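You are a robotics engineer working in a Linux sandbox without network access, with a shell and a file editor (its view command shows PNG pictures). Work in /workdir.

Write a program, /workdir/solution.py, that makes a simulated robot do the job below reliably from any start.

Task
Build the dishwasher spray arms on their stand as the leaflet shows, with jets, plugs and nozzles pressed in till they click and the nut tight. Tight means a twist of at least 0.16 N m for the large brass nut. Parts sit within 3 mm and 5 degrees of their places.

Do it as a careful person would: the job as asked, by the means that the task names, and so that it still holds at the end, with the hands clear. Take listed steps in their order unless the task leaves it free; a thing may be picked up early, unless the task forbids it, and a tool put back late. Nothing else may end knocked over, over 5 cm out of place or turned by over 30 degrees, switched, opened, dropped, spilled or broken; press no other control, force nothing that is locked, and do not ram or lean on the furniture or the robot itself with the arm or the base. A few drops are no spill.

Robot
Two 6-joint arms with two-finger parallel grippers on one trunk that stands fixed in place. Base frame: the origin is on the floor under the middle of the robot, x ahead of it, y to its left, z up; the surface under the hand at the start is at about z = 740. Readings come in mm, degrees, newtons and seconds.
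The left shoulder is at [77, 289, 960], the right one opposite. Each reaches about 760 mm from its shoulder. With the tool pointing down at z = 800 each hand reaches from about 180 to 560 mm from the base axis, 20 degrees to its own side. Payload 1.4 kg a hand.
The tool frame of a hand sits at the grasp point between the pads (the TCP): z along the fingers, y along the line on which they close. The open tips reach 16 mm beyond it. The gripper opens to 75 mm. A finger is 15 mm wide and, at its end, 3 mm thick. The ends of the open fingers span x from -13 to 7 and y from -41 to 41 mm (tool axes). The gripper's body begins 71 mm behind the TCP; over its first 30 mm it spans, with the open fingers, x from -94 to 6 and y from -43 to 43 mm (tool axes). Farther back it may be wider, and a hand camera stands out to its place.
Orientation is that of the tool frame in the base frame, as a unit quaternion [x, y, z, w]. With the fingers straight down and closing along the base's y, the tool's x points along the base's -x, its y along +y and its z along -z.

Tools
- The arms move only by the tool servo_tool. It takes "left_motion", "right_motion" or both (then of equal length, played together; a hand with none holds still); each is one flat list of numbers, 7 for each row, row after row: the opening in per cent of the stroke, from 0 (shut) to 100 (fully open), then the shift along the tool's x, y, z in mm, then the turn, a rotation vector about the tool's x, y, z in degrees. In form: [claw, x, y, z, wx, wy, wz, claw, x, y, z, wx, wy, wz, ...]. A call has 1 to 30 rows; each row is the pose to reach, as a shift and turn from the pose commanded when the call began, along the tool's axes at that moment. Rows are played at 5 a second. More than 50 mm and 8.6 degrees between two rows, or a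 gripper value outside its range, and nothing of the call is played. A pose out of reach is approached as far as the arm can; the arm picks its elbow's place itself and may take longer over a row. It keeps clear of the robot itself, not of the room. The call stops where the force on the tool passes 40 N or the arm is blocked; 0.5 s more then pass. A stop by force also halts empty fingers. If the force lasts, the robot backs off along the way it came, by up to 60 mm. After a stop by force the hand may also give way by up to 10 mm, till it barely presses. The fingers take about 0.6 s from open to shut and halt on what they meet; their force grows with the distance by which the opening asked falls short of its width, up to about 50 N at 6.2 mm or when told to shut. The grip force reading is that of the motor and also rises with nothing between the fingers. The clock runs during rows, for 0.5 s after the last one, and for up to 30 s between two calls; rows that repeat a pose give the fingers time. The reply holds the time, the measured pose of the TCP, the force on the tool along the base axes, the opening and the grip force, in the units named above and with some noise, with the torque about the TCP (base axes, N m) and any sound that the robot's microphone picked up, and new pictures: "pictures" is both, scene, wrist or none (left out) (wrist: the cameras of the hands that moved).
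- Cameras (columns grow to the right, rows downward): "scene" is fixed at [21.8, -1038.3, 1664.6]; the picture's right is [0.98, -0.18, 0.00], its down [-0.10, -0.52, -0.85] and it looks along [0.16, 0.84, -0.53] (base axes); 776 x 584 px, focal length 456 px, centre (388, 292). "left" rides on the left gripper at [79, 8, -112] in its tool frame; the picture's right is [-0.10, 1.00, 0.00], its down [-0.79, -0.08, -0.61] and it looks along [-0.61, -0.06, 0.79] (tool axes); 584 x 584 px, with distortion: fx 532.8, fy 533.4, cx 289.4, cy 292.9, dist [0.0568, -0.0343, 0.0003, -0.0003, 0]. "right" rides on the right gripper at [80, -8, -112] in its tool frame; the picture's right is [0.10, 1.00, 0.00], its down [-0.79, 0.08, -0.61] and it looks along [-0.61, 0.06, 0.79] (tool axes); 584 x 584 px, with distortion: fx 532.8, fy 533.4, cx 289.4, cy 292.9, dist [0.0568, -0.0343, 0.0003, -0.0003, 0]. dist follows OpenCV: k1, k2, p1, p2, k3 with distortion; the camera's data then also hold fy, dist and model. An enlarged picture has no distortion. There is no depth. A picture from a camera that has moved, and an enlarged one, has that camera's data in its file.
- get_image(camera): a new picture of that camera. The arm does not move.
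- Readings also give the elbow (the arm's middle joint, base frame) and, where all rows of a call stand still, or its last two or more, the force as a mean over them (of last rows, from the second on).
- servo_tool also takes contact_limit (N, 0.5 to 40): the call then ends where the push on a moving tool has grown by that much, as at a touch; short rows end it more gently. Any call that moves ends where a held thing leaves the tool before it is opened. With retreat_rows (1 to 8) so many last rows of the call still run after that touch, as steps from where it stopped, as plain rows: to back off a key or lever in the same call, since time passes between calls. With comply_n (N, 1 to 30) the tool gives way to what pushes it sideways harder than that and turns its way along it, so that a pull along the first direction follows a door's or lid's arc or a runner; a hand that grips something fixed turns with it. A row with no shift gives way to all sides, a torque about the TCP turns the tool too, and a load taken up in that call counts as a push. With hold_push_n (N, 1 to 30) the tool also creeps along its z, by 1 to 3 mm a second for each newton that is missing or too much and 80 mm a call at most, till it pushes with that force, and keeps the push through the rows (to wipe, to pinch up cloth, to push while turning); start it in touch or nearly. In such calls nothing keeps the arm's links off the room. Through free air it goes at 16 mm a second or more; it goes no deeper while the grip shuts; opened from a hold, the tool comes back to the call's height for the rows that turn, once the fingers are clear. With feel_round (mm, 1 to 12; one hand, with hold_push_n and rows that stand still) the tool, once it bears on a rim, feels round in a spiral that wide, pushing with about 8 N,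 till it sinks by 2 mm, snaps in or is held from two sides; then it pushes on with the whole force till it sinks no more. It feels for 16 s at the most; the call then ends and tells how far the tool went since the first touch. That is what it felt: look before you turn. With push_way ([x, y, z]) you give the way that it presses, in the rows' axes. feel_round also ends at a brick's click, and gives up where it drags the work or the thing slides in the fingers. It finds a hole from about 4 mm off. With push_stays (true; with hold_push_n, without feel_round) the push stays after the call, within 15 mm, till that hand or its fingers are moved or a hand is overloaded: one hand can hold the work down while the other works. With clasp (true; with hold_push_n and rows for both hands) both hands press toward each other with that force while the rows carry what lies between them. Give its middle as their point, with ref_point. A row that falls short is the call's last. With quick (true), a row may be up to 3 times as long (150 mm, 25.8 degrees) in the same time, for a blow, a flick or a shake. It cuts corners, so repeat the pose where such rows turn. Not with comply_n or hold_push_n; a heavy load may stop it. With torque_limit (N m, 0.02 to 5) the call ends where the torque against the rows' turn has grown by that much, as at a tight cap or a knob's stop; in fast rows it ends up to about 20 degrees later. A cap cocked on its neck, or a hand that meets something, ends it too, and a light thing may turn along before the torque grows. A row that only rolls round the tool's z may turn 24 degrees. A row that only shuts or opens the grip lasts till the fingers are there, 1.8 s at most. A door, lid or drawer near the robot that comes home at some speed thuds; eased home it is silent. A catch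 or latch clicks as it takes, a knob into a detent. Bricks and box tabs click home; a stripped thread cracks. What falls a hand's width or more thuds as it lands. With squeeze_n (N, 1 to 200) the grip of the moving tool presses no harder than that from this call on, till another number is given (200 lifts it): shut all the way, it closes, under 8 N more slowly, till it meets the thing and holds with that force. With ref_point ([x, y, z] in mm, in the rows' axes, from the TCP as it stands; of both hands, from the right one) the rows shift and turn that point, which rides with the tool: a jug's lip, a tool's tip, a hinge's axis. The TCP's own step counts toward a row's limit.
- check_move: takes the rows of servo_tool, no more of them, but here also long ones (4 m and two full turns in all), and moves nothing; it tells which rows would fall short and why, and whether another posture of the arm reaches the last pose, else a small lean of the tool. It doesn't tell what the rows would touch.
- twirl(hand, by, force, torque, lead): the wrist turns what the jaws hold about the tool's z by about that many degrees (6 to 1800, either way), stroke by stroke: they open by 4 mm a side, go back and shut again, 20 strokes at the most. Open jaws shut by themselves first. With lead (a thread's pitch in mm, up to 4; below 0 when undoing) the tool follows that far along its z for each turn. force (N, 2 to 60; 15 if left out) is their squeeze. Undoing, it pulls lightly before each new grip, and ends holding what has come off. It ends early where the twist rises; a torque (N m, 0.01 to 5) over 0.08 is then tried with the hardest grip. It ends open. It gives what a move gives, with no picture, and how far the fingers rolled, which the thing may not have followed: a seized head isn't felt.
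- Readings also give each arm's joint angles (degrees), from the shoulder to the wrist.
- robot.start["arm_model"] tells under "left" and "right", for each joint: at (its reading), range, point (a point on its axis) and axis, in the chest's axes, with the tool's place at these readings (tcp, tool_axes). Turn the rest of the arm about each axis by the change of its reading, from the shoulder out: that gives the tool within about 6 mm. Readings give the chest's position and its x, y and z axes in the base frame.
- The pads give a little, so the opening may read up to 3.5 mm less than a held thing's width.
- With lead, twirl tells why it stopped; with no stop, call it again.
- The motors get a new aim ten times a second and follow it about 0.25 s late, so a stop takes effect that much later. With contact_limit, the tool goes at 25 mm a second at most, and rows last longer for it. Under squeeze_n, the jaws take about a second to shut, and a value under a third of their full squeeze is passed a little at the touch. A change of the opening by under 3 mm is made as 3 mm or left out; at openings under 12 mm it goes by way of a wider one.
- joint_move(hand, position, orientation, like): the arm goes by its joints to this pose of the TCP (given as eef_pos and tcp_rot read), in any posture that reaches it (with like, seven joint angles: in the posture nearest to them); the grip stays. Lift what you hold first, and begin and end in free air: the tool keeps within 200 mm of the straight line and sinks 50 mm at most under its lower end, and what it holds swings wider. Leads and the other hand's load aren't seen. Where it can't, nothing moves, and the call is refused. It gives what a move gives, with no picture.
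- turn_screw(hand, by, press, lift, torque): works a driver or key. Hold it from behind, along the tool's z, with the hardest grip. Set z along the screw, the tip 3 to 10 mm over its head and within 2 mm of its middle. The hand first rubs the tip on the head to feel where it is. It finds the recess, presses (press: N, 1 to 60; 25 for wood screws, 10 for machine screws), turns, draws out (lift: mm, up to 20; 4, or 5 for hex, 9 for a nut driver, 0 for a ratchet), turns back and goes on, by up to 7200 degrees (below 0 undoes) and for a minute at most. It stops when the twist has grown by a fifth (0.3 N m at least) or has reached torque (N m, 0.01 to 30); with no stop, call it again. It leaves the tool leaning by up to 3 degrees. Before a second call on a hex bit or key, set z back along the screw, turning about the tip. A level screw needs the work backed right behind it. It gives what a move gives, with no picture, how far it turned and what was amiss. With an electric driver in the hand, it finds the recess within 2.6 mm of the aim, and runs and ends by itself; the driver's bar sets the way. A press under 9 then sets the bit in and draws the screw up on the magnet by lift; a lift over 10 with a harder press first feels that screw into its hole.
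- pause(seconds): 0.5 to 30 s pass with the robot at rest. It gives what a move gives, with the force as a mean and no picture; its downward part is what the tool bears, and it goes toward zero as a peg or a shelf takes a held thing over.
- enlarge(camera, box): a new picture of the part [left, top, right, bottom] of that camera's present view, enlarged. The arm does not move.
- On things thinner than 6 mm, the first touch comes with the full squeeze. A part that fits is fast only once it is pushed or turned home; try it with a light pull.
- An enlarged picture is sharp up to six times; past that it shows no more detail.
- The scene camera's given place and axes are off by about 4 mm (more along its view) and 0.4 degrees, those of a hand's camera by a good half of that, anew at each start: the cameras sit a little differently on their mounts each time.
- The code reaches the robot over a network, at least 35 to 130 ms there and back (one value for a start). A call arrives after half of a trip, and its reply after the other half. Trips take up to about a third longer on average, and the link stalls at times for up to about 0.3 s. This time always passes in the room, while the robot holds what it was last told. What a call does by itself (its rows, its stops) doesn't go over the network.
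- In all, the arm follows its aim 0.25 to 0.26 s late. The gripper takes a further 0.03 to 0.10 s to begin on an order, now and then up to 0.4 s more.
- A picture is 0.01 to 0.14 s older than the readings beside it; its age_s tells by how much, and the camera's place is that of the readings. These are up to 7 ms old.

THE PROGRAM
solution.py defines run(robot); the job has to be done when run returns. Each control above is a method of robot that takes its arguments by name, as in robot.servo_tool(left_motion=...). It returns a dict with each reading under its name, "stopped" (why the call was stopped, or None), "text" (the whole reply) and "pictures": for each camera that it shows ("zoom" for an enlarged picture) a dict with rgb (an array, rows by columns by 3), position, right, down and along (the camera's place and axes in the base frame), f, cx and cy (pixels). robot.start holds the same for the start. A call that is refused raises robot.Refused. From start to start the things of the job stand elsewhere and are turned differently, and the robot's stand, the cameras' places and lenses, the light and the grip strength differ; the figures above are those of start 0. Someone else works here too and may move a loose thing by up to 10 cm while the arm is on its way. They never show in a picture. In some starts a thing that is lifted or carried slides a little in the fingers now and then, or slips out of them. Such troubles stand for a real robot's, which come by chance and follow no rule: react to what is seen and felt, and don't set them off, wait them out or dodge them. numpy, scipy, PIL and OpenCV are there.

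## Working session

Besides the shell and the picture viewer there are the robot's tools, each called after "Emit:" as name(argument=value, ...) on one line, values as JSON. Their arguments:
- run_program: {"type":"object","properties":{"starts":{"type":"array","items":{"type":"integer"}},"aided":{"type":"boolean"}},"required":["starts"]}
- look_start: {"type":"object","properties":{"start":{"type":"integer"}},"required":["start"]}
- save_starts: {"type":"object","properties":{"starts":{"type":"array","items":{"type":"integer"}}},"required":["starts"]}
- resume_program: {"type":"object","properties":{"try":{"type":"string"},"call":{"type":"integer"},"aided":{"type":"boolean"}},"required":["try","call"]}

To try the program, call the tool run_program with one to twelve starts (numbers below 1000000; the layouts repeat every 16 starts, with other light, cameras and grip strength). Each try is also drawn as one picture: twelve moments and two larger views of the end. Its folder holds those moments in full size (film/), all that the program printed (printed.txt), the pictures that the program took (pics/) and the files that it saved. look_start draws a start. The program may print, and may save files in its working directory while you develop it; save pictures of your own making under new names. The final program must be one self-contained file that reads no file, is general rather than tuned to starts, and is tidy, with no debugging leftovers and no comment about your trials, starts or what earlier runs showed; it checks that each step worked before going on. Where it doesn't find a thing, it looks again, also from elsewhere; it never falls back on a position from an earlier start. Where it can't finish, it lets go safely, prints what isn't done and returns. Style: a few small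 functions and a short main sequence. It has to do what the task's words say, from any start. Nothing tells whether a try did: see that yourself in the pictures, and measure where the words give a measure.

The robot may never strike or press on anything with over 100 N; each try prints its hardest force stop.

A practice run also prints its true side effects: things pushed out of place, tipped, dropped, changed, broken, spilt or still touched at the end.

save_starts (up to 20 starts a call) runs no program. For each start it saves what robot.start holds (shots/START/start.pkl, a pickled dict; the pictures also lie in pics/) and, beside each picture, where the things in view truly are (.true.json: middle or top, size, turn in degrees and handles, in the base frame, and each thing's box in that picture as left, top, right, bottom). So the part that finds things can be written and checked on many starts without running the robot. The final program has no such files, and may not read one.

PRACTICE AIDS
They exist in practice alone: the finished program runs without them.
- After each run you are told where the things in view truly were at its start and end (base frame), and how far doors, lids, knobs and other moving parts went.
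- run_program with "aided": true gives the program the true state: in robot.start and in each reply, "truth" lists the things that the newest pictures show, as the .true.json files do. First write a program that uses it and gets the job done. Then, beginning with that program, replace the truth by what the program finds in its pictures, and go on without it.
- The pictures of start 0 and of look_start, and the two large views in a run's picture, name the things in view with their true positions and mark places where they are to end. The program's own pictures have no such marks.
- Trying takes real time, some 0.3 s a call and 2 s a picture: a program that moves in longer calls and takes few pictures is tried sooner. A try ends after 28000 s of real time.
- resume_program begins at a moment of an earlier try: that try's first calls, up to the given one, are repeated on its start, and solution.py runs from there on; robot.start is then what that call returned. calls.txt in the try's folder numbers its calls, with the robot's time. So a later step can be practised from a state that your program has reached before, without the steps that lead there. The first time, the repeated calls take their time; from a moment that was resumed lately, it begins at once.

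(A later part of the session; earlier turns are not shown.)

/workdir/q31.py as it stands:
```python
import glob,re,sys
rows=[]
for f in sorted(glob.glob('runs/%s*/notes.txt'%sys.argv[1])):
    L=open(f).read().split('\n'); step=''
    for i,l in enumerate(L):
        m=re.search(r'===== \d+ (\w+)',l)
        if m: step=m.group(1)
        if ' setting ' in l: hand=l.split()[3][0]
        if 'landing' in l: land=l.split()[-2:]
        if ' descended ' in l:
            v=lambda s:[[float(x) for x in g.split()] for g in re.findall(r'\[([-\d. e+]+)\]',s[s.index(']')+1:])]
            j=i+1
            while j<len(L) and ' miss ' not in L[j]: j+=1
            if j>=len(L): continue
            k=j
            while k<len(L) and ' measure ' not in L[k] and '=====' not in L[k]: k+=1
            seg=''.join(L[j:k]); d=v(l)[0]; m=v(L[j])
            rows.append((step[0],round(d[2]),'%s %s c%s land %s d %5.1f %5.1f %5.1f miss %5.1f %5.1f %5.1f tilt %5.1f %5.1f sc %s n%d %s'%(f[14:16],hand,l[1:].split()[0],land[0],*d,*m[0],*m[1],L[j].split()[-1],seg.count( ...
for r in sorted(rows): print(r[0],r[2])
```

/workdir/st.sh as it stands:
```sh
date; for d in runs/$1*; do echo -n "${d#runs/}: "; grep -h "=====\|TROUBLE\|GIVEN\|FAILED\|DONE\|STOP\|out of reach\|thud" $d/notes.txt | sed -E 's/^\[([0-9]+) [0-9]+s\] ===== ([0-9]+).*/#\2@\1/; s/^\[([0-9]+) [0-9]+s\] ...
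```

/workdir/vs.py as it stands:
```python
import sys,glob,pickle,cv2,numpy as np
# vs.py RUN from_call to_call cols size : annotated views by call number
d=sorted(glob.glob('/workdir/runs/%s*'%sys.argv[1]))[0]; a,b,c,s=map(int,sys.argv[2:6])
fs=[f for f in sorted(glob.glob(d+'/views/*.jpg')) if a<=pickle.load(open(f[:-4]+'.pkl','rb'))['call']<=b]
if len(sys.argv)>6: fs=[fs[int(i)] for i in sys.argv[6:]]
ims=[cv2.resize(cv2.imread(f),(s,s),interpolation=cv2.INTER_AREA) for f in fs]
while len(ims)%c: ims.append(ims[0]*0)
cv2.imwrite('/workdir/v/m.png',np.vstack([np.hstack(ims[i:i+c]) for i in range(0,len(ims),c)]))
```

View /workdir/v/m.png

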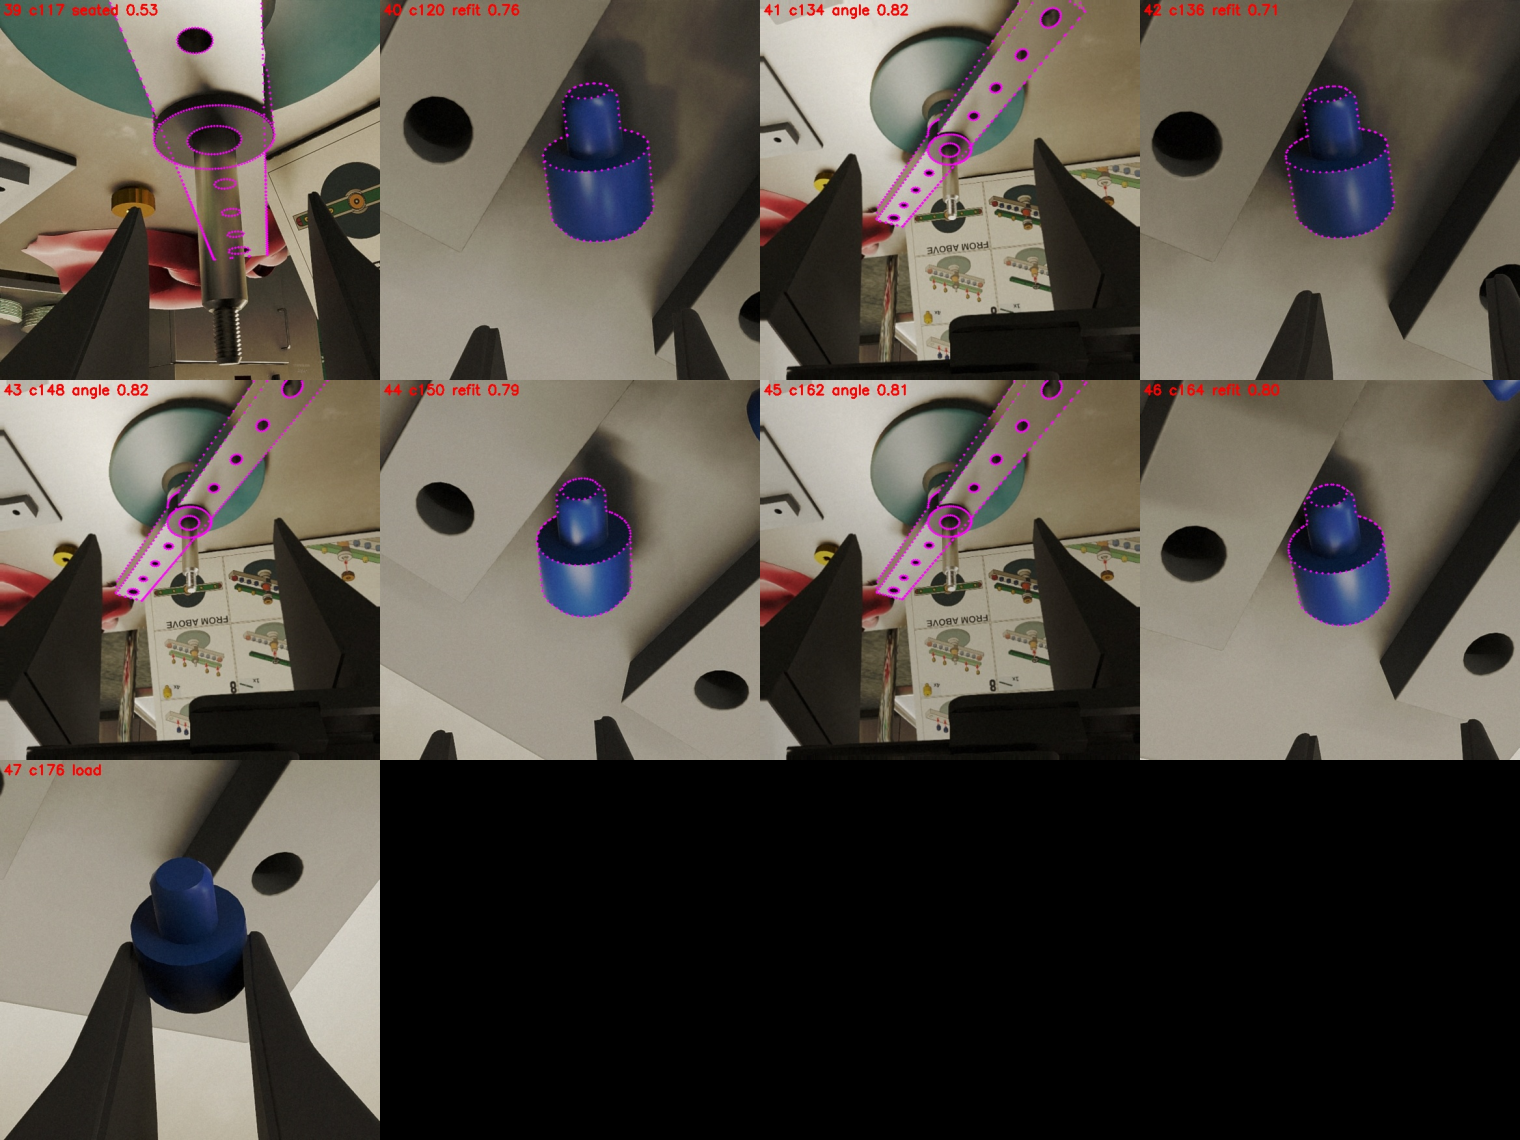

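```bash
cd /workdir; grep -v TRUTH runs/042_start77/notes.txt | awk -F'[][ ]' '$2>=245' | cut -c1-170 | head -70; python vs.py 042_start77 250 330 4 380
```

```text
[245 623s] seated [-1.15  0.7  -1.39] [0.02 0.   1.  ] 0.62
[245 623s] CHECKPOINT 14 call 245
[245 623s] ===== 14 the rinse arm cpu 65
[245 623s] direct green rinse arm [327.34  -8.2  761.28] 0.36 left
[248 634s] refit green rinse arm [323.82 -11.86 768.54] [-3.52 -3.66  7.26] [-0.15  1.82  0.05] 0.74
[255 641s] placed left 0.65 [-0.21  0.11 -0.63]
[256 643s] gripped left 0.65 30.9 [-0.2   0.06 -0.68]
[258 648s] load green rinse arm [ 1.14 -0.09  5.39] [ 1.01 -0.09 -0.9 ] [-0.63  0.    0.45] 0.68 1 30.9
[258 649s] setting left 0.04
[258 649s] held 35.0 [ 0.57 -0.09 -1.43]
[260 656s] load green rinse arm [ 0.91 -0.13  5.47] [-0.24 -0.04  0.08] [-0.22  0.06  0.23] 0.66 1 30.9
[260 656s] spindle [514.45  48.72 742.63] [-3.74  0.72  2.61] 0.58 load [-12.98 -25.77 155.51] [ 0.38 -0.56]
[266 669s] entered [  3.77 -18.41  14.28] [-0.2, -2.8, 2.3]
[267 672s] TROUBLE the green rinse arm does not go on the spindle 
[270 685s] find stand 0.27
[270 686s] angle steel wash arm 27.67 [-0.56 -0.51 -1.03] 0.69
[270 686s] colours [0.43 0.6 ] [0.6  0.43]
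[270 686s] setting left 0.06
[270 686s] held 35.06 [ 0.33 -0.13 -1.35]
[273 699s] load green rinse arm [ 1.36 -0.03  5.02] [ 0.45  0.1  -0.45] [0.12 0.04 0.06] 0.63 1 30.9
[273 699s] spindle [514.25  49.23 742.81] [-3.75 -2.38  2.8 ] 0.62 load [ -5.34  34.59 155.26] [ 0.59 -0.18]
[276 705s] entered [0.74 0.12 0.99] [0.8, -0.8, 2.1]
[277 708s] down [  0.66   0.18 113.73] [-0.3, 0.2, 1.8]
[280 713s] seated [-1.5  -2.14  0.51] [0.02 0.01 1.  ] 0.63
[280 713s] CHECKPOINT 15 call 280
[280 713s] ===== 15 nozzle 1 cpu 72
[280 713s] holes [7.   0.43 7.   0.33]
[280 714s] direct yellow nozzle [ 334.96 -350.98  747.03] 1.15 right
[283 720s] refit yellow nozzle [ 332.9  -349.81  748.48] [-2.06  1.17  1.45] [-0.01 -0.43 -0.1 ] 0.81
[286 722s] placed right 0.57 [-0.57 -0.45  0.52]
[287 723s] gripped right 0.57 12.3 [-0.43 -0.34  0.51]
[289 726s] load yellow nozzle [-1.32  0.11 14.51] [-0.28  0.11 -0.32] [-0.21  0.22 -0.16] 0.7 1 12.3
[289 726s] setting right 0.35
[289 726s] held -45.87 [ 0.13  0.11 -0.03]
[291 731s] load yellow nozzle [-0.93  0.05 13.9 ] [ 0.39 -0.06 -0.62] [0.24 0.25 0.27] 0.83 1 12.3
[291 732s] measure [-3.06 -4.8  17.12] [7.83 0.09] [ 0.43 -2.31  0.4 ] -170.3 1 0.86
[291 732s] landing 3.79 17.8
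[295 738s] load yellow nozzle [-0.85  0.06 13.81] [ 0.09  0.01 -0.09] [-0.02  0.14 -0.03] 0.83 1 12.3
[295 738s] measure [-1.83  0.47  5.48] [7.76 0.12] [ 0.28 -1.66  0.43] -170.3 1 0.9
[295 739s] landing 0.95 6.32
[299 744s] load yellow nozzle [-0.84  0.06 13.8 ] [ 0.01 -0.   -0.01] [-0.05  0.02 -0.1 ] 0.82 1 12.3
[299 744s] measure [-0.87 -0.34  2.9 ] [6.22 0.21] [ 0.37 -1.52  0.47] -170.2 1 0.92
[299 744s] landing 0.09 3.8
[303 752s] descended [ -1.63  -0.45 -10.28] [-6.4, -2.5, 1.5]
[304 756s] load yellow nozzle [-0.82  0.08 13.75] [ 0.02  0.02 -0.05] [-0.11 -0.02 -0.09] 0.83 1 12.3
[304 757s] miss [-1.77  3.38  0.77] [ 6.08 -1.04] [ -0.07  -3.86 -11.21] 0.95
[308 763s] load yellow nozzle [-0.82  0.06 13.8 ] [-0.01 -0.02  0.06] [ 0.07  0.   -0.01] 0.8 1 12.3
[308 763s] miss [-0.29  3.06  0.76] [ 5.69 -1.13] [ -0.17  -7.01 -10.97] 0.97
[312 769s] load yellow nozzle [-0.83  0.05 13.76] [-0.01 -0.01 -0.04] [-0.06 -0.03 -0.04] 0.79 1 12.3
[312 769s] miss [0.23 2.59 0.75] [ 5.61 -1.2 ] [ -0.43  -9.52 -10.74] 0.96
[319 781s] load yellow nozzle [-0.82  0.06 13.76] [ 0.01  0.01 -0.01] [-0.03 -0.15 -0.09] 0.82 1 12.3
[319 781s] measure [ 2.01 10.   18.82] [-0.56 -0.06] [ 1.01 -1.44  0.57] -174.8 1 0.98
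[319 781s] landing 12.85 19.44
[323 788s] load yellow nozzle [-0.84  0.08 13.77] [-0.01  0.02  0.01] [ 0.06  0.24 -0.  ] 0.82 1 12.3
[323 788s] measure [-0.94 -0.7   4.62] [7.43 0.21] [ 1.22 -1.83  0.59] -174.8 1 0.92
[323 789s] landing 0.33 5.37
[327 797s] descended [ -0.13  -0.51 -11.07] [-8.4, -2.2, 2.1]
[328 798s] load yellow nozzle [-0.88  0.06 13.84] [-0.04 -0.01  0.07] [ 0.12 -0.02  0.03] 0.79 1 12.3
[328 799s] miss [-0.29 -7.35  0.87] [ 6.31 -0.53] [ -0.26   6.82 -11.95] 0.92
[331 803s] load yellow nozzle [-1.04  0.09 14.05] [-0.16  0.02  0.21] [-0.05 -0.09 -0.07] 0.8 1 12.3
[331 803s] miss [-0.49 -7.29  1.72] [7.17 1.97] [ -0.86  13.99 -12.27] 0.94
[336 810s] load yellow nozzle [-0.87  0.04 13.83] [ 0.17 -0.04 -0.22] [ 0.05 -0.09 -0.02] 0.8 1 12.3
[336 810s] miss [ 0.12 -5.92  2.03] [7.  2.2] [ -1.82  19.85 -13.03] 0.88
[342 821s] load yellow nozzle [-1.08  0.09 14.12] [-0.22  0.05  0.29] [-0.18 -0.02 -0.14] 0.8 1 12.3
[342 821s] measure [ 0.85 -8.96 17.74] [-0.39 -0.1 ] [ 1.22 -1.56  0.67] -170.2 1 0.94
[342 821s] landing 9.11 18.3
[345 826s] load yellow nozzle [-0.86  0.08 13.82] [ 0.22 -0.02 -0.3 ] [0.14 0.12 0.07] 0.81 1 12.3
[345 826s] measure [-1.24 -0.61  4.6 ] [7.88 0.16] [ 0.91 -2.3   0.67] -170.4 1 0.91
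[345 826s] landing 0.27 5.16
[349 834s] descended [ -1.45  -0.85 -11.42] [-7.5, -2.8, 1.8]
```

View /workdir/v/m.png

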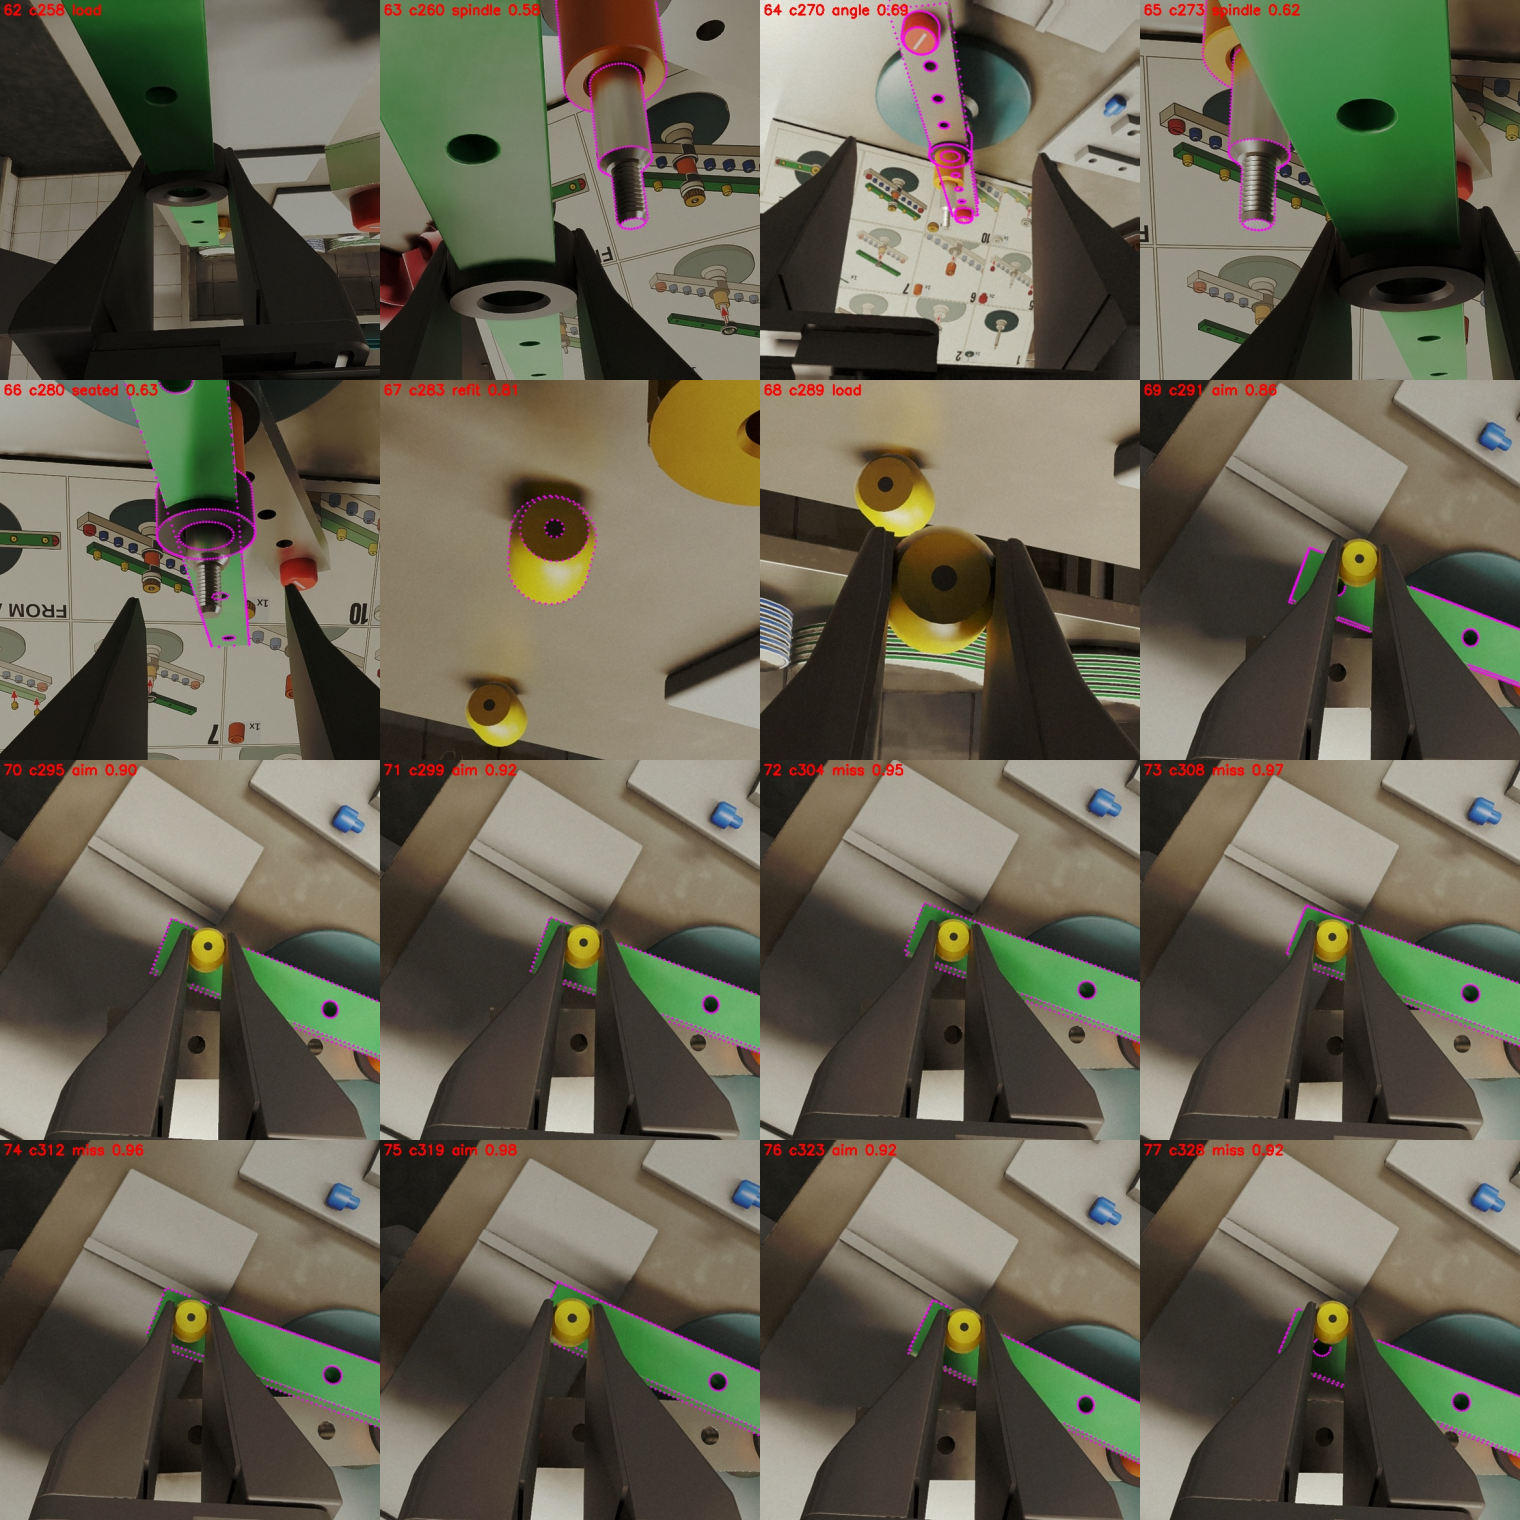

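```bash
cd /workdir; for s in 68 69 70 71 72 73 74 75 76 77 78 79; do grep -h -E " (spindle|entered|down) \[" runs/042_start$s/notes.txt | sed -E 's/^\[([0-9]+) [0-9]+s\]/\1/' | awk -v s=$s '{ if ($2=="spindle") { match($0,/load \[[^]]*\]/); printf "\n%s %s %s", s, $1, substr($0,RSTART,RLENGTH)} else { match($0,/\[[^]]*\]/); printf " %s %s", $2, substr($0,RSTART,RLENGTH)} }'; done | tr -s ' ' | cut -c1-130
```

```text
68 87 load [ 2.22 -32.84 155.34] entered [1.23 0.02 2.37] down [-0.07 -0.09 48.53]
68 105 load [ 16.55 -29.96 163.37] entered [ 0.4 -0.5 3.14] down [-0.47 -0.64 63.52]
68 250 load [ 15. -22.95 164.65] entered [0.54 0.48 3.61] down [ 0.66 0.54 90.76]
68 270 load [ 12.18 -25.18 159.17] entered [0.21 0.51 2.84] down [ -0.16 0.3 112.85]
68 294 load [ 2.99 -32.52 156.87] entered [-0.79 -0.25 1.94] down [ -0.07 -0.16 126.03]
68 313 load [ 8.58 -28.28 155.52]
68 315 load [ -2.14 -2.16 154.94]
68 320 load [ 1. 0.4 155.46] nut [ -0.97 -0.46 143.72]
69 93 load [ 3.33 -34.34 153.75] entered [1.52 0.54 2.82] down [ 0.31 0.09 47.26]
69 156 load [-23.91 -25.8 158.53] entered [ 0.5 -1.68 5.77] down [ 3.22 -3.34 130.2 ]
70 99 load [-16.14 27.96 155.52] entered [1.65 0.46 2.02] down [ 0.42 1.16 48.08]
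70 120 load [-28.05 -22.24 156.44] entered [ 0.34 -0.3 0.84] down [ 0. -0.08 62.45]
70 259 load [-20.82 -20.14 163.21] entered [ 0.51 -0.95 1.7 ] down [ 0.02 -0.81 90.2 ]
70 280 load [ -4.66 28.48 156.72] entered [ 1.13 -0.91 1.07] down [ 0.88 -1.02 112.57]
70 306 load [-24.41 -23.67 156.85] entered [-0.43 -0.85 -0.47] down [ -0.56 -0.66 123.8 ]
70 332 load [ -1.66 32.01 156.79]
70 334 load [ -5.27 0.57 155.11]
70 339 load [ 0.78 -0.07 155.24] nut [ -1.13 0.23 144.54]
71 94 load [ -0.62 -33.13 155.51] entered [ 0.75 -0.11 3.52] down [ 0. -0.04 48.28]
71 114 load [-27.55 20.27 155.9 ] entered [0.48 0.15 1.98] down [ 0.72 0.24 63.99]
71 244 load [ 9.22 -27.71 163.04] entered [1.71 0.26 1.03] down [ 0.86 0.41 89.55]
71 268 load [-15.75 26.6 158.13] entered [0.67 1.2 5.02] down [ 0.24 0.79 111.09]
72 116 load [-13.91 -27.21 155.4 ] entered [ 0.78 -0.13 3.65] down [-0.02 0.18 47.58]
72 134 load [-14.14 -31.02 159.94] entered [ 0.41 -2.87 5.26] down [ 2.96 -1.09 130.24]
72 317 load [ -8.69 -24.45 160.78] entered [ 0.87 -0.32 1.34] down [ 0.89 -0.33 89.95]
72 339 load [ -8.62 -29.45 162.17] entered [ 1.16 -1.42 4.88] down [ 0.86 -1.31 113.67]
72 397 load [-11.3 -28.44 155.16] entered [ 0.28 -0.72 4.76] down [ 0.09 -0.65 125.36]
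72 443 load [-14.85 -26.96 154.66]
72 445 load [ -2.54 0.43 153.29]
72 449 load [ 1.25 -0.1 154.82] nut [ -0.63 0.14 149.36]
72 453 load [ 1.62 0.08 150.37]
72 458 load [ 1.48 -1.15 155.77] nut [ -0.91 0.17 145.49]
73 90 load [-22.33 21.64 156.47] entered [0.12 0.88 2.27] down [-0.45 0.53 48.09]
73 110 load [-27.26 24.37 159.38] entered [-0.04 0.15 5.05] down [-0.48 0.57 63.58]
73 214 load [ 11.45 -25.57 163.13] entered [0.66 1.64 5.75] down [ 0.54 1.45 90.47]
73 235 load [ 12. -27.37 160.43] entered [0.2 0.13 2.61] down [ 0.18 0.5 112.8 ]
74 88 load [-19.49 19.1 151.26] entered [0.55 0.61 1.3 ] down [-0.84 -0.26 48.33]
74 109 load [-22.12 -25.62 160.33] entered [-0.25 -0.24 2.27] down [-0.39 -0.14 64.14]
74 322 load [ 13.58 24.33 166.35] entered [ 0.82 -0.03 1.94] down [ 0.39 0.07 90.09]
74 342 load [ 7.6 28.49 158.43] entered [ 1.52 -1.29 4.2 ] down [ 1.17 -0.72 111.02]
74 369 load [-19.09 20.18 149.49] entered [0.01 0.66 4.37] down [ 0.65 0.16 125.48]
74 388 load [-19.53 18.49 153.64]
74 390 load [ -0.96 -1.18 152.28]
74 396 load [ 0.99 0.04 154.02] nut [ -0.77 -0.2 143.89]
75 90 load [ -6.92 -34.21 152.77] entered [1.87 0.22 4.98] down [ 0.9 -1.51 47.12]
75 109 load [-22.23 24.84 161.11] entered [0.49 0.53 2.83] down [-0.03 0.21 64.03]
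75 223 load [ 10.74 -26.39 165.28] entered [0.85 0.13 0.66] down [ 0.1 0.08 89.51]
75 243 load [-24.18 -17.76 158.3 ] entered [ 0.82 -1.21 3.15] down [ 0.72 -1.51 113.43]
76 91 load [-32.69 13.04 154.65] entered [0.43 1.71 1.96] down [-0.34 1.26 47.11]
76 113 load [-21.18 28.39 160.57] entered [0.67 0.4 3.75] down [ 1.08 0.6 64.03]
76 289 load [ 10.55 -26.02 166.63] entered [0.93 0.69 2.69] down [ 0.76 0.6 88.9 ]
76 310 load [ 8.5 -27.42 161.51] entered [0.49 0.25 3.24] down [ 0.38 0.18 113.52]
76 335 load [ -8.41 -31.43 155.73] entered [1.21 0.69 1.47] down [ 1.17 0.65 124.79]
76 356 load [-18.47 25.67 156.8 ]
76 358 load [ 0.61 -0.23 161.07]
76 362 load [ 1.07 0.55 153.86] nut [ 0.16 0.12 143.58]
77 87 load [-18.19 24.61 155.89] entered [2.92 2.55 3.89] down [-0.35 -0.25 45.55]
77 107 load [-27.43 -21.89 152.74] entered [ 0.69 -0.51 3.39] down [-0.36 -0.01 65.3 ]
77 239 load [-16.47 17.67 162.82] entered [ 0.92 -0.29 1.22] down [ 0.3 -0.77 89.26]
77 260 load [-12.98 -25.77 155.51] entered [ 3.77 -18.41 14.28]
77 273 load [ -5.34 34.59 155.26] entered [0.74 0.12 0.99] down [ 0.66 0.18 113.73]
78 98 load [-26.42 -13.54 147.23] entered [-19.85 -10.79 13.5 ]
78 109 load [ 11.15 31.41 153.25] entered [ 1.06 -0.33 1.82] down [ 0.05 -0.06 46.99]
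78 131 load [-33.59 -1. 159.63] entered [0.1 0.18 1.18] down [-0.99 0.56 63.33]
78 306 load [ 1.02 27.69 163.72] entered [ 0.92 -0.53 0.68] down [ 0.51 0.02 89.23]
78 326 load [ 0.06 29.83 158.7 ] entered [ 1.18 -0.63 4.38] down [ 1.44 -0.38 113.05]
78 358 load [-24.75 16.17 151.51] entered [-1.14 -0.23 1.25] down [ -1.39 -0.54 123.9 ]
78 376 load [ 18.99 -25.81 154.69]
78 378 load [ 0.08 -0.04 156.09]
78 383 load [ 1.62 0.19 156.01] nut [ -0.76 -0.86 147.81]
79 91 load [ 6.52 -33.76 158.91] entered [ 2.77 -0.6 5.93] down [ 0.32 0.22 46.61]
79 112 load [-19.14 29.78 155.72] entered [0.98 0.67 2.75] down [ 0.17 0.24 63.06]
79 240 load [-13.27 25.81 165.71] entered [-0.08 2.3 6.21] down [ 0.46 0.11 90.07]
79 261 load [ 11.21 -29.43 161.71] entered [ 0.46 -0.02 3.61] down [ 0.98 -0.01 113.73]
```

```bash
cd /workdir; for s in 68 70 74 76; do echo == $s; grep -h -E " (nut|stroke|STOP)" runs/042_start$s/notes.txt | tail -9 | cut -c1-200; done; grep -h -E " (nut |stroke)" runs/042_start68/notes.txt | head -30 | cut -c1-150
```

```text
== 68
[409 1118s] nut [528.01 -27.75 877.57] 1.9 0.74 0.85 []
[411 1134s] stroke 18 1.9 29.4 [0.04, 0.01, 0.06] snap
[415 1159s] stroke 19 1.52 31.0 [-0.05, 0.04, 0.12] snap
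[419 1190s] stroke 20 1.14 29.1 [-0.16, 0.2, 0.12] snap
[422 1198s] nut [528.17 -27.85 876.33] 0.75 0.69 0.85 []
[425 1222s] stroke 21 0.75 31.0 [-0.06, 0.05, 0.13] snap
[429 1250s] STOP stopped in row 18 (right hand): the torque grew by the amount asked; the commanded pose is now the measured one
[429 1250s] stroke 22 0.36 30.1 [0.05, 0.02, -0.05] snap
[431 1253s] nut [528.6  -30.52 874.52] -0.01 0.7 0.82 []
== 70
[410 1164s] stroke 14 1.59 29.2 [0.06, 0.27, 0.09] snap
[413 1171s] nut [457.45 158.81 877.64] 1.21 0.76 0.77 []
[415 1202s] stroke 15 1.21 29.2 [0.0, 0.28, 0.11] snap
[419 1240s] stroke 16 0.7 29.2 [0.0, 0.35, 0.11] snap
[423 1268s] stroke 17 0.2 29.2 [0.0, 0.26, 0.11] snap
[426 1277s] nut [457.4  158.28 876.66] -0.22 0.71 0.79 []
[428 1299s] STOP stopped in row 17 (left hand): the torque grew by the amount asked; the commanded pose is now the measured one
[428 1299s] stroke 18 -0.22 29.2 [0.01, 0.0, -0.08] snap
[430 1302s] nut [456.99 157.83 875.74] -0.07 0.83 0.73 []
== 74
[487 1261s] stroke 17 1.85 31.1 [0.03, 0.13, 0.12] snap
[490 1270s] nut [532.9   53.51 877.74] 1.23 0.77 0.76 []
[492 1295s] stroke 18 1.23 30.5 [0.09, -0.15, 0.08] snap
[496 1328s] stroke 19 0.81 29.1 [0.09, 0.3, 0.1] snap
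[500 1362s] stroke 20 0.4 31.0 [0.04, 0.16, 0.11] snap
[503 1372s] nut [533.17  53.73 876.37] -0.33 0.7 0.77 []
[506 1385s] STOP stopped in row 9 (left hand): the torque grew by the amount asked; the commanded pose is now the measured one
[506 1385s] stroke 21 -0.33 29.3 [0.03, -0.09, -0.08] snap
[508 1388s] nut [531.34  51.34 875.63] 0.22 0.75 0.64 []
== 76
[440 1240s] stroke 14 1.98 29.0 [-0.13, 0.17, 0.1] 
[443 1250s] nut [531.59 -71.41 876.25] 1.58 0.82 0.84 []
[446 1273s] stroke 15 1.58 29.2 [0.08, 0.09, 0.11] 
[450 1314s] stroke 16 1.07 29.0 [-0.09, 0.24, 0.08] 
[454 1350s] stroke 17 0.57 29.0 [-0.15, 0.22, 0.06] 
[457 1360s] nut [531.78 -71.63 875.08] 0.19 0.8 0.83 []
[460 1381s] STOP stopped in row 14 (right hand): the torque grew by the amount asked; the commanded pose is now the measured one
[460 1381s] stroke 18 0.19 29.2 [0.08, 0.0, -0.1] 
[462 1384s] nut [530.18 -72.4  874.04] -0.06 0.7 0.76 []
[41 158s] identify brass nut [ 341.75 -444.42  749.1 ] [ 0.01 -0.01  1.  ] 0.71
[300 744s] ===== 21 the nut cpu 81
[300 745s] direct brass nut [ 341.86 -445.41  747.66] 0.37 right
[302 750s] refit brass nut [ 340.72 -446.03  748.79] [-1.14 -0.62  1.13] [-0.11  0.08  2.13] 0.65
[311 759s] load brass nut [ 2.39 -0.03 12.44] [-0.57 -0.03 -0.02] [ 0.99 -0.2  -0.17] 0.77 1 31.0
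[313 765s] load brass nut [ 2.31 -0.04 12.53] [-0.07 -0.01  0.09] [ 0.03 -0.15  0.04] 0.87 1 31.0
[315 769s] load brass nut [ 2.23 -0.01 12.64] [-0.09  0.03  0.11] [ 0.05 -0.07  0.14] 0.88 1 31.0
[320 775s] load brass nut [ 2.29 -0.02 12.55] [ 0.06 -0.01 -0.09] [0.06 0.01 0.1 ] 0.89 1 31.0
[322 778s] load brass nut [ 2.31 -0.   12.55] [0.02 0.02 0.  ] [-0.5  -0.85  0.41] 0.85 1 31.0
[322 778s] nut down [ -0.97  -0.46 143.72]
[324 781s] ===== 22 tightening the nut cpu 84
[324 782s] stroke right 35.0 115
[326 785s] nut [527.62 -28.45 884.27] 8.59 0.82 0.59 []
[329 791s] nut [528.64 -27.67 884.3 ] 8.8 0.77 0.81 []
[332 803s] stroke 0 8.8 31.0 [-0.07, 0.09, 0.14] snap
[336 819s] stroke 1 8.41 29.1 [-0.1, 0.1, 0.11] snap
[340 835s] stroke 2 8.03 31.4 [-0.05, 0.04, 0.12] snap
[343 842s] nut [528.23 -27.61 883.26] 7.61 0.79 0.81 []
[345 855s] stroke 3 7.61 29.1 [-0.1, 0.18, 0.13] snap
[349 871s] stroke 4 7.23 31.0 [-0.05, 0.04, 0.09] snap
[353 887s] stroke 5 6.85 29.4 [-0.07, 0.07, 0.12] snap
[356 893s] nut [528.35 -27.4  881.94] 6.52 0.74 0.75 []
[359 904s] stroke 6 6.52 31.4 [-0.01, 0.05, 0.1] snap
[363 921s] stroke 7 6.14 29.1 [-0.13, 0.17, 0.12] snap
[367 936s] stroke 8 5.76 31.0 [-0.03, 0.03, 0.13] snap
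[370 942s] nut [528.08 -27.66 880.89] 5.39 0.75 0.78 []
[372 956s] stroke 9 5.39 30.1 [-0.04, 0.07, 0.13] snap
[376 974s] stroke 10 5.01 30.7 [-0.02, 0.0, 0.07] snap
[380 991s] stroke 11 4.62 30.7 [-0.07, 0.1, 0.09] snap
[383 999s] nut [528.12 -27.83 879.53] 4.29 0.68 0.77 []
```

```bash
cd /workdir; grep -E "PROBE|landing" runs/043*/notes.txt | cut -c1-150; sed -n 1,75p src/d_world.py
```

```text
[13 439s] landing 5.49 17.43
[16 446s] landing 0.52 6.02
[19 451s] landing 0.28 5.43
[21 456s] PROBE A above hand [-0.24 -0.22  0.15] miss [ 0.08 -0.81  2.06] tilt [-1.28  0.41] 0.9
[23 461s] PROBE A step0 hand [-0.17 -0.49 -0.21] miss [ 0.11 -0.8   1.85] tilt [-1.36  0.43] 0.89
[25 465s] PROBE A step1 hand [-0.16 -0.59 -0.68] miss [-0.05 -0.91  2.05] tilt [-1.51  0.41] 0.9
[27 470s] PROBE A step2 hand [-0.73 -0.66 -0.86] miss [-0.18  7.51  0.18] tilt [-0.67  0.44] 0.89
[29 476s] PROBE A step3 hand [-0.61 -0.71 -2.16] miss [-0.53  7.61  0.05] tilt [-1.09  0.25] 0.9
[31 481s] PROBE A down hand [ 0.12 -0.86 -5.61] miss [-0.01  7.44 -0.02] tilt [-2.8  -0.21] 0.92
[33 486s] PROBE A down hand [ 1.44 -1.25 -6.71] miss [1.36 6.97 0.1 ] tilt [-3.51 -0.59] 0.91
[35 491s] PROBE A down hand [  0.61  -1.07 -10.48] miss [0.01 7.18 0.14] tilt [-5.51 -1.23] 0.91
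[37 497s] landing 14.29 14.11
[42 507s] landing 0.51 5.82
[45 512s] landing 0.43 5.02
[47 516s] PROBE B above hand [ 7.04 -0.37  1.83] miss [ 7.26 -0.71  3.06] tilt [-1.46  0.27] 0.92
[49 520s] PROBE B step0 hand [ 6.6  -0.35  0.49] miss [ 6.74 -0.49  1.21] tilt [-1.31  0.22] 0.92
[51 524s] PROBE B step1 hand [ 6.55 -0.35  0.06] miss [ 6.61 -0.46  0.97] tilt [-1.28  0.22] 0.92
[53 528s] PROBE B step2 hand [ 5.81 -0.19 -1.57] miss [ 6.48 -0.43  0.65] tilt [-1.78  0.25] 0.92
[55 533s] PROBE B step3 hand [ 5.65 -0.26 -1.99] miss [ 6.46 -0.39  0.55] tilt [-1.89  0.18] 0.94
[57 537s] PROBE B down hand [ 6.83 -0.68 -5.91] miss [ 7.11 -0.51  0.23] tilt [-3.67 -0.59] 0.93
[59 543s] PROBE B down hand [ 8.84 -1.57 -5.19] miss [ 9.38 -1.26  0.4 ] tilt [-3.5  -0.39] 0.94
[61 547s] PROBE B down hand [  8.02  -0.84 -10.22] miss [ 8.51 -1.14  0.32] tilt [-6.12 -1.06] 0.93
[62 550s] PROBE B slide hand [  8.    -0.81 -10.17] miss [ 8.58 -1.14  0.28] tilt [-6.17 -1.12] 0.93
[66 557s] PROBE B slide hand [-0.45  0.39 -9.71] miss [-0.15 -0.1   0.72] tilt [-5.85 -1.14] 0.92
[67 560s] PROBE B slid hand [-0.46  0.36 -9.67] miss [-0.15 -0.07  0.58] tilt [-5.78 -1.13] 0.92
[69 567s] landing 4.08 13.87
[72 572s] landing 1.09 5.86
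[77 580s] landing 0.39 3.09
[79 585s] PROBE C sunk hand [-0.83 -0.09 -1.2 ] miss [ 0.16 -6.5   1.26] tilt [-2.04 -0.11] 0.9
[83 595s] PROBE C down hand [  0.44  -0.7  -10.27] miss [ 0.75 -5.79  0.43] tilt [-6.27 -0.82] 0.96
[85 602s] landing 11.65 10.91
[89 608s] landing 0.25 5.98
[91 613s] PROBE D sunk hand [ 6.98 -0.28 -0.67] miss [ 6.93 -0.61  1.18] tilt [-1.67  0.2 ] 0.93
[95 622s] PROBE D down hand [  5.3    0.37 -10.86] miss [4.76 0.13 0.43] tilt [-6.55 -0.86] 0.93
[96 625s] PROBE D slide hand [  5.4    0.4  -10.88] miss [4.8  0.14 0.48] tilt [-6.54 -0.86] 0.94
[101 633s] PROBE D slide hand [ -0.45   0.84 -10.7 ] miss [-0.27 -0.17  0.87] tilt [-6.33 -0.73] 0.92
[104 640s] PROBE D slid hand [ -0.36   0.98 -10.5 ] miss [-0.2  -0.15  0.64] tilt [-6.08 -0.79] 0.93
[106 649s] landing 3.89 14.66
[110 657s] landing 0.38 5.44
[112 663s] PROBE A above hand [0.2  0.   3.21] miss [ 0.55 -0.21  2.98] tilt [-0.37  0.19] 0.9
[114 668s] PROBE A step0 hand [-0.15 -0.18  2.16] miss [ 0.23 -0.1   1.82] tilt [-0.36  0.16] 0.89
[116 672s] PROBE A step1 hand [-0.26 -0.28  1.66] miss [ 0.24 -0.16  1.94] tilt [-0.78  0.19] 0.9
[118 677s] PROBE A step2 hand [-0.3  -0.45  1.32] miss [-0.07 -0.02  0.92] tilt [-0.62  0.22] 0.89
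[120 683s] PROBE A step3 hand [-0.76 -0.36 -0.38] miss [-0.09 -3.35  1.05] tilt [-1.34  0.05] 0.89
[122 688s] PROBE A down hand [-0.83 -0.43 -5.42] miss [ 0.16 -3.33  0.94] tilt [-3.89 -0.72] 0.93
[124 693s] PROBE A down hand [-0.02 -0.76 -7.88] miss [ 0.75 -3.22  0.32] tilt [-4.99 -1.17] 0.94
[126 698s] PROBE A down hand [  0.7   -0.68 -10.74] miss [ 0.97 -3.29  0.58] tilt [-6.37 -1.03] 0.93


# ---------------------------------------------------------------- keeping clear of things

class Thing:
    def __init__(self, shape, T):
        self.shape, self.T = shape, T
        self.view, self.badly_held = None, False

    @property
    def place(self):
        return self.T[:3, 3]

    def top_at(self, points):
        """The height of the thing's top over these points; zero beside it."""
        heights, local = np.zeros(len(points)), carry(inverse(self.T), points)
        for to_solid, half, rounding in self.shape.solids:
            inside = norm(np.maximum(abs(carry(to_solid, local)) - half, 0)[:, :2]) <= rounding
            heights = np.maximum(heights, inside * (self.place[2] - to_solid[2, 3] + half[2]))
        return heights

    def balls(self):
        """Balls (x, y, z, radius) that stand for the thing while it is carried."""
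        radius = (self.shape.top - self.shape.bottom) / 2
        if self.shape.is_arm:
            return np.array([(x, 0, 0, radius + 4) for x in np.arange(-1, 1.01, 0.125) * self.shape.radius])
        return np.array([(0, 0, self.shape.bottom + radius, max(radius, self.shape.radius))])


FINGER_BALLS = np.array([(x, thick / 2, z, thick / 2) for z, thick, count in (
    (14.5, 3, 3), (9, 4, 4), (3, 5, 4), (-5, 7, 5), (-15, 10, 5), (-28, 16, 5), (-43, 22, 4), (-58, 28, 4))
    for x in np.linspace(z - 20.5 + thick * 0.7, 7 - thick / 2, count)])
BODY_BALLS = np.array([(x, y, -83, 16) for x in (-82, -57, -32, -7) for y in (-31, -10, 10, 31)]
                      + [(x, y, -122, 32) for x in (-70, -20) for y in (-22, 22)] + [(-44, 0, -166, 45), (35, 0, -125, 24)])
WAYS_OUT = unit([way for way in itertools.product((-1, 0, 1), (-1, 0, 1), (0, 1)) if any(way)])


def held_balls(load):
    balls = load.balls()
    return np.column_stack([carry(load.T, balls[:, :3]), balls[:, 3]])


def hand_balls(hand, gap, load=None):
    balls = [(FINGER_BALLS + (0, gap / 2, 0, 0)) * (1, side, 1, 1) for side in (-1, 1)]
    balls += [BODY_BALLS, [(84, 8 * hand.side, -118, 26)]]
    return np.vstack(balls + ([held_balls(load)] if load else []))


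class Room:
    """The distances between a hand and some things, the table among them."""

    def __init__(self, things, hand, gap=None, load=None):
        self.hand, self.balls = hand, hand_balls(hand, hand.gap if gap is None else gap, load)
        solids = [(to_solid @ inverse(thing.T), *rest) for thing in things for to_solid, *rest in thing.shape.solids]
        self.poses, self.halves, self.roundings = (np.array(column) for column in zip(*solids))
        self.spans = norm(self.halves) + self.roundings

    def gaps(self, q):
        frames = links(self.hand.base, q)
        elbow, wrist = frames[2][:3, 3], frames[3][:3, 3]
        points = np.vstack([carry(frames[6], self.balls[:, :3]), wrist, 0.7 * wrist + 0.3 * elbow, 0.4 * wrist + 0.6 * elbow])
        middle = carry(frames[6], (0, 0, -60))
        near = norm(self.poses[:, :3, :3] @ middle + self.poses[:, :3, 3]) < self.spans + 260
        poses = self.poses[near]
        local = abs(poses[:, :3, :3] @ points.T + poses[:, :3, 3:]) - self.halves[near, :, None]
        side = np.hypot(*np.maximum(local[:, :2], 0).transpose(1, 0, 2)) - self.roundings[near, None]
        distance = np.hypot(np.maximum(side, 0), np.maximum(local[:, 2], 0)) + np.minimum(np.maximum(side, local[:, 2]), 0)
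        return (distance - np.r_[self.balls[:, 3], 45, 45, 45]).min(1)

    def clearance(self, *path):
        return min(self.gaps(q).min() for q in path)

    def cost(self, T, heights=(0, 18, 45), least=0.0):
        """How awkward it is for the tool to come straight down to this pose."""
        path = []
```

```bash
cd /workdir; grep -v -E "TRUTH| load |landing" runs/042_start77/notes.txt | awk -F'[][ ]' '$2>=395' | cut -c1-150 | head -60; python q31.py 042 2>/dev/null | grep -i -v "snap" | head -50
```

```text
[395 954s] find stand 0.15
[397 959s] find stand 0.13
[399 963s] find stand 0.14
[399 964s] holes [7 7 7 7] -15 [7 7 7 7]
[399 964s] holes [7 7 7 7]
[399 964s] TROUBLE the place of the yellow nozzle is out of reach 
[399 964s] GIVEN UP nozzle 1
[404 975s] identify yellow nozzle [ 335.84 -347.06  747.69] [-0.48  0.88 -0.  ] 0.59
[404 976s] anchor yellow nozzle [ 337.95 -350.32  747.04] -0.66 [ 1.41 -2.09  0.  ] 0.49
[405 978s] CHECKPOINT 16 call 405
[405 978s] ===== 16 nozzle 2 cpu 89
[405 978s] holes [7 7 7 7] -15 [7 7 7 7]
[405 978s] holes [7 7 7 7]
[405 978s] TROUBLE the place of the yellow nozzle is out of reach 
[405 978s] FAILED Trouble(f"the place of the {shape.name} is out of reach")
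<run_path>.Trouble: the place of the yellow nozzle is out of reach
During handling of the above exception, another exception occurred:
KeyboardInterrupt: too many troubles
j 70 l c154 land 0.42 d   0.9  -1.0  -6.2 miss   1.3  -3.6   0.4 tilt   3.5  -0.8 sc 0.73 n3 
n 79 l c541 land 0.37 d  -0.7   0.1 -13.8 miss  -0.7  -3.4   0.8 tilt  -8.5   4.5 sc 0.91 n3 
n 75 r c461 land 0.47 d   0.8  -0.3 -12.7 miss   1.3   1.9  -0.1 tilt  -7.0   0.1 sc 0.83 n3 
n 75 r c559 land 0.42 d   0.5  -0.3 -12.7 miss  -1.8  -2.6  -5.0 tilt  -8.2   1.9 sc 0.09 n2 
n 79 r c431 land 0.45 d   0.3   0.3 -12.9 miss   0.5  -8.4   3.2 tilt  -8.7  -6.1 sc 0.16 n2 
n 79 r c449 land 0.39 d   0.5   0.5 -12.7 miss  -0.2   4.0   1.7 tilt  -6.4  -1.1 sc 0.79 n3 
n 71 r c515 land 0.43 d  -0.8   0.8 -12.1 miss  -2.1  12.9   0.1 tilt   9.1  -1.5 sc 0.91 n3 
n 71 r c535 land 0.08 d  -0.1   0.2 -12.2 miss  -0.7  -3.3   0.3 tilt   8.2  -1.6 sc 0.8 n3 
n 71 r c566 land 0.31 d  -0.6   0.1 -12.0 miss  -1.4  -8.2  -0.4 tilt   7.8   0.8 sc 0.82 n3 
n 73 l c383 land 0.12 d   1.2  -1.0 -12.0 miss   1.6  -6.4  -0.5 tilt  -7.0  -0.5 sc 0.81 n3 
n 73 l c434 land 0.34 d   0.6  -0.2 -11.9 miss   1.8  -6.5   0.4 tilt  -8.3   0.8 sc 0.75 n3 
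n 75 l c397 land 0.46 d  -0.2   0.5 -11.5 miss   0.7  -2.9   1.1 tilt   5.5   4.1 sc 0.93 n3 
n 75 r c278 land 0.28 d   0.4   0.5 -11.8 miss   0.5  -5.9   1.9 tilt  -8.5   1.9 sc 0.85 n3 
n 75 r c338 land 0.25 d  -0.6  -0.3 -12.4 miss   0.8 -10.5  -4.2 tilt  -8.9  -0.1 sc 0.12 n2 
n 75 r c488 land 0.47 d   0.3  -0.1 -11.7 miss   1.1  -7.3  -0.9 tilt  -8.2   1.2 sc 0.85 n3 
n 75 r c513 land 0.34 d   0.5  -0.2 -11.6 miss   1.3  -3.6   0.9 tilt  -7.6  -1.6 sc 0.87 n3 
n 79 l c575 land 0.52 d  -0.6   0.3 -11.6 miss  -0.8  -6.0  -0.4 tilt -10.0   3.9 sc 0.93 n3 
n 73 l c409 land 0.36 d   2.9  -1.8 -11.2 miss   4.6  -7.4   0.4 tilt -10.4   3.5 sc 0.76 n3 
n 73 r c268 land 0.51 d   0.7   0.4 -10.6 miss   0.2  -3.4   1.1 tilt  -6.3  -1.9 sc 0.76 n3 
n 73 r c297 land 0.5 d   0.7  -0.1 -11.5 miss   0.3  -1.7   4.0 tilt  -8.9  -1.4 sc 0.77 n3 
n 73 r c322 land 0.39 d   0.8   0.7 -10.6 miss   2.0 -11.5   0.7 tilt  -7.4  -1.2 sc 0.76 n3 
n 73 r c495 land 0.27 d   0.1  -0.4 -11.2 miss   0.8   4.1   2.9 tilt -10.8  -4.4 sc 0.86 n3 
n 77 r c327 land 0.33 d  -0.1  -0.5 -11.1 miss  -0.3  -7.3   0.9 tilt   6.3  -0.5 sc 0.92 n3 
n 77 r c349 land 0.27 d  -1.4  -0.8 -11.4 miss  -1.5   4.9   0.7 tilt   6.5  -0.9 sc 0.97 n3 
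n 79 l c501 land 0.38 d   0.7  -1.1 -11.4 miss   1.8   6.5   3.8 tilt -10.0   4.9 sc 0.94 n3 
n 79 r c294 land 0.16 d   0.9  -0.2 -10.8 miss   1.6   2.6   0.5 tilt  -6.2   0.1 sc 0.91 n4 
n 79 r c357 land 0.23 d   1.3   0.0 -11.2 miss   1.6  -8.2   0.6 tilt  -6.9   0.5 sc 0.97 n3 
n 79 r c407 land 0.34 d   1.7   1.5 -11.2 miss   1.7   2.5  -0.6 tilt  -5.5  -0.8 sc 0.83 n3 
n 75 r c310 land 0.07 d  -0.8  -0.7 -10.0 miss   0.1   6.2   1.0 tilt  -6.1   0.2 sc 0.87 n3 
n 77 r c303 land 0.09 d  -1.6  -0.5 -10.3 miss  -1.8   3.4   0.8 tilt   6.1  -1.0 sc 0.95 n3 
n 79 r c328 land 0.34 d   1.1   0.5 -10.0 miss   2.0  -6.7   1.1 tilt  -7.0   0.9 sc 0.96 n3 
n 79 r c626 land 0.17 d   1.7   0.5  -9.6 miss   3.1   6.5   0.0 tilt  -6.2  -0.2 sc 0.91 n2 
n 71 r c381 land 0.57 d   0.1  -0.4  -6.9 miss   0.6  -0.5  -9.2 tilt   1.6  -0.6 sc 0.45 n2 
n 71 r c407 land 0.44 d   0.2   0.3  -6.0 miss  -0.2  -1.0  -8.0 tilt   1.9   0.1 sc 0.46 n4 
n 73 r c575 land 0.46 d  -0.3   0.6  -4.5 miss  -1.3   0.1   1.1 tilt  -4.3  -0.4 sc 0.36 n4 
n 71 r c353 land 0.05 d   0.2  -0.1  -4.5 miss  -0.5  -0.6   0.0 tilt  -4.7  -2.7 sc 0.35 n2 
```

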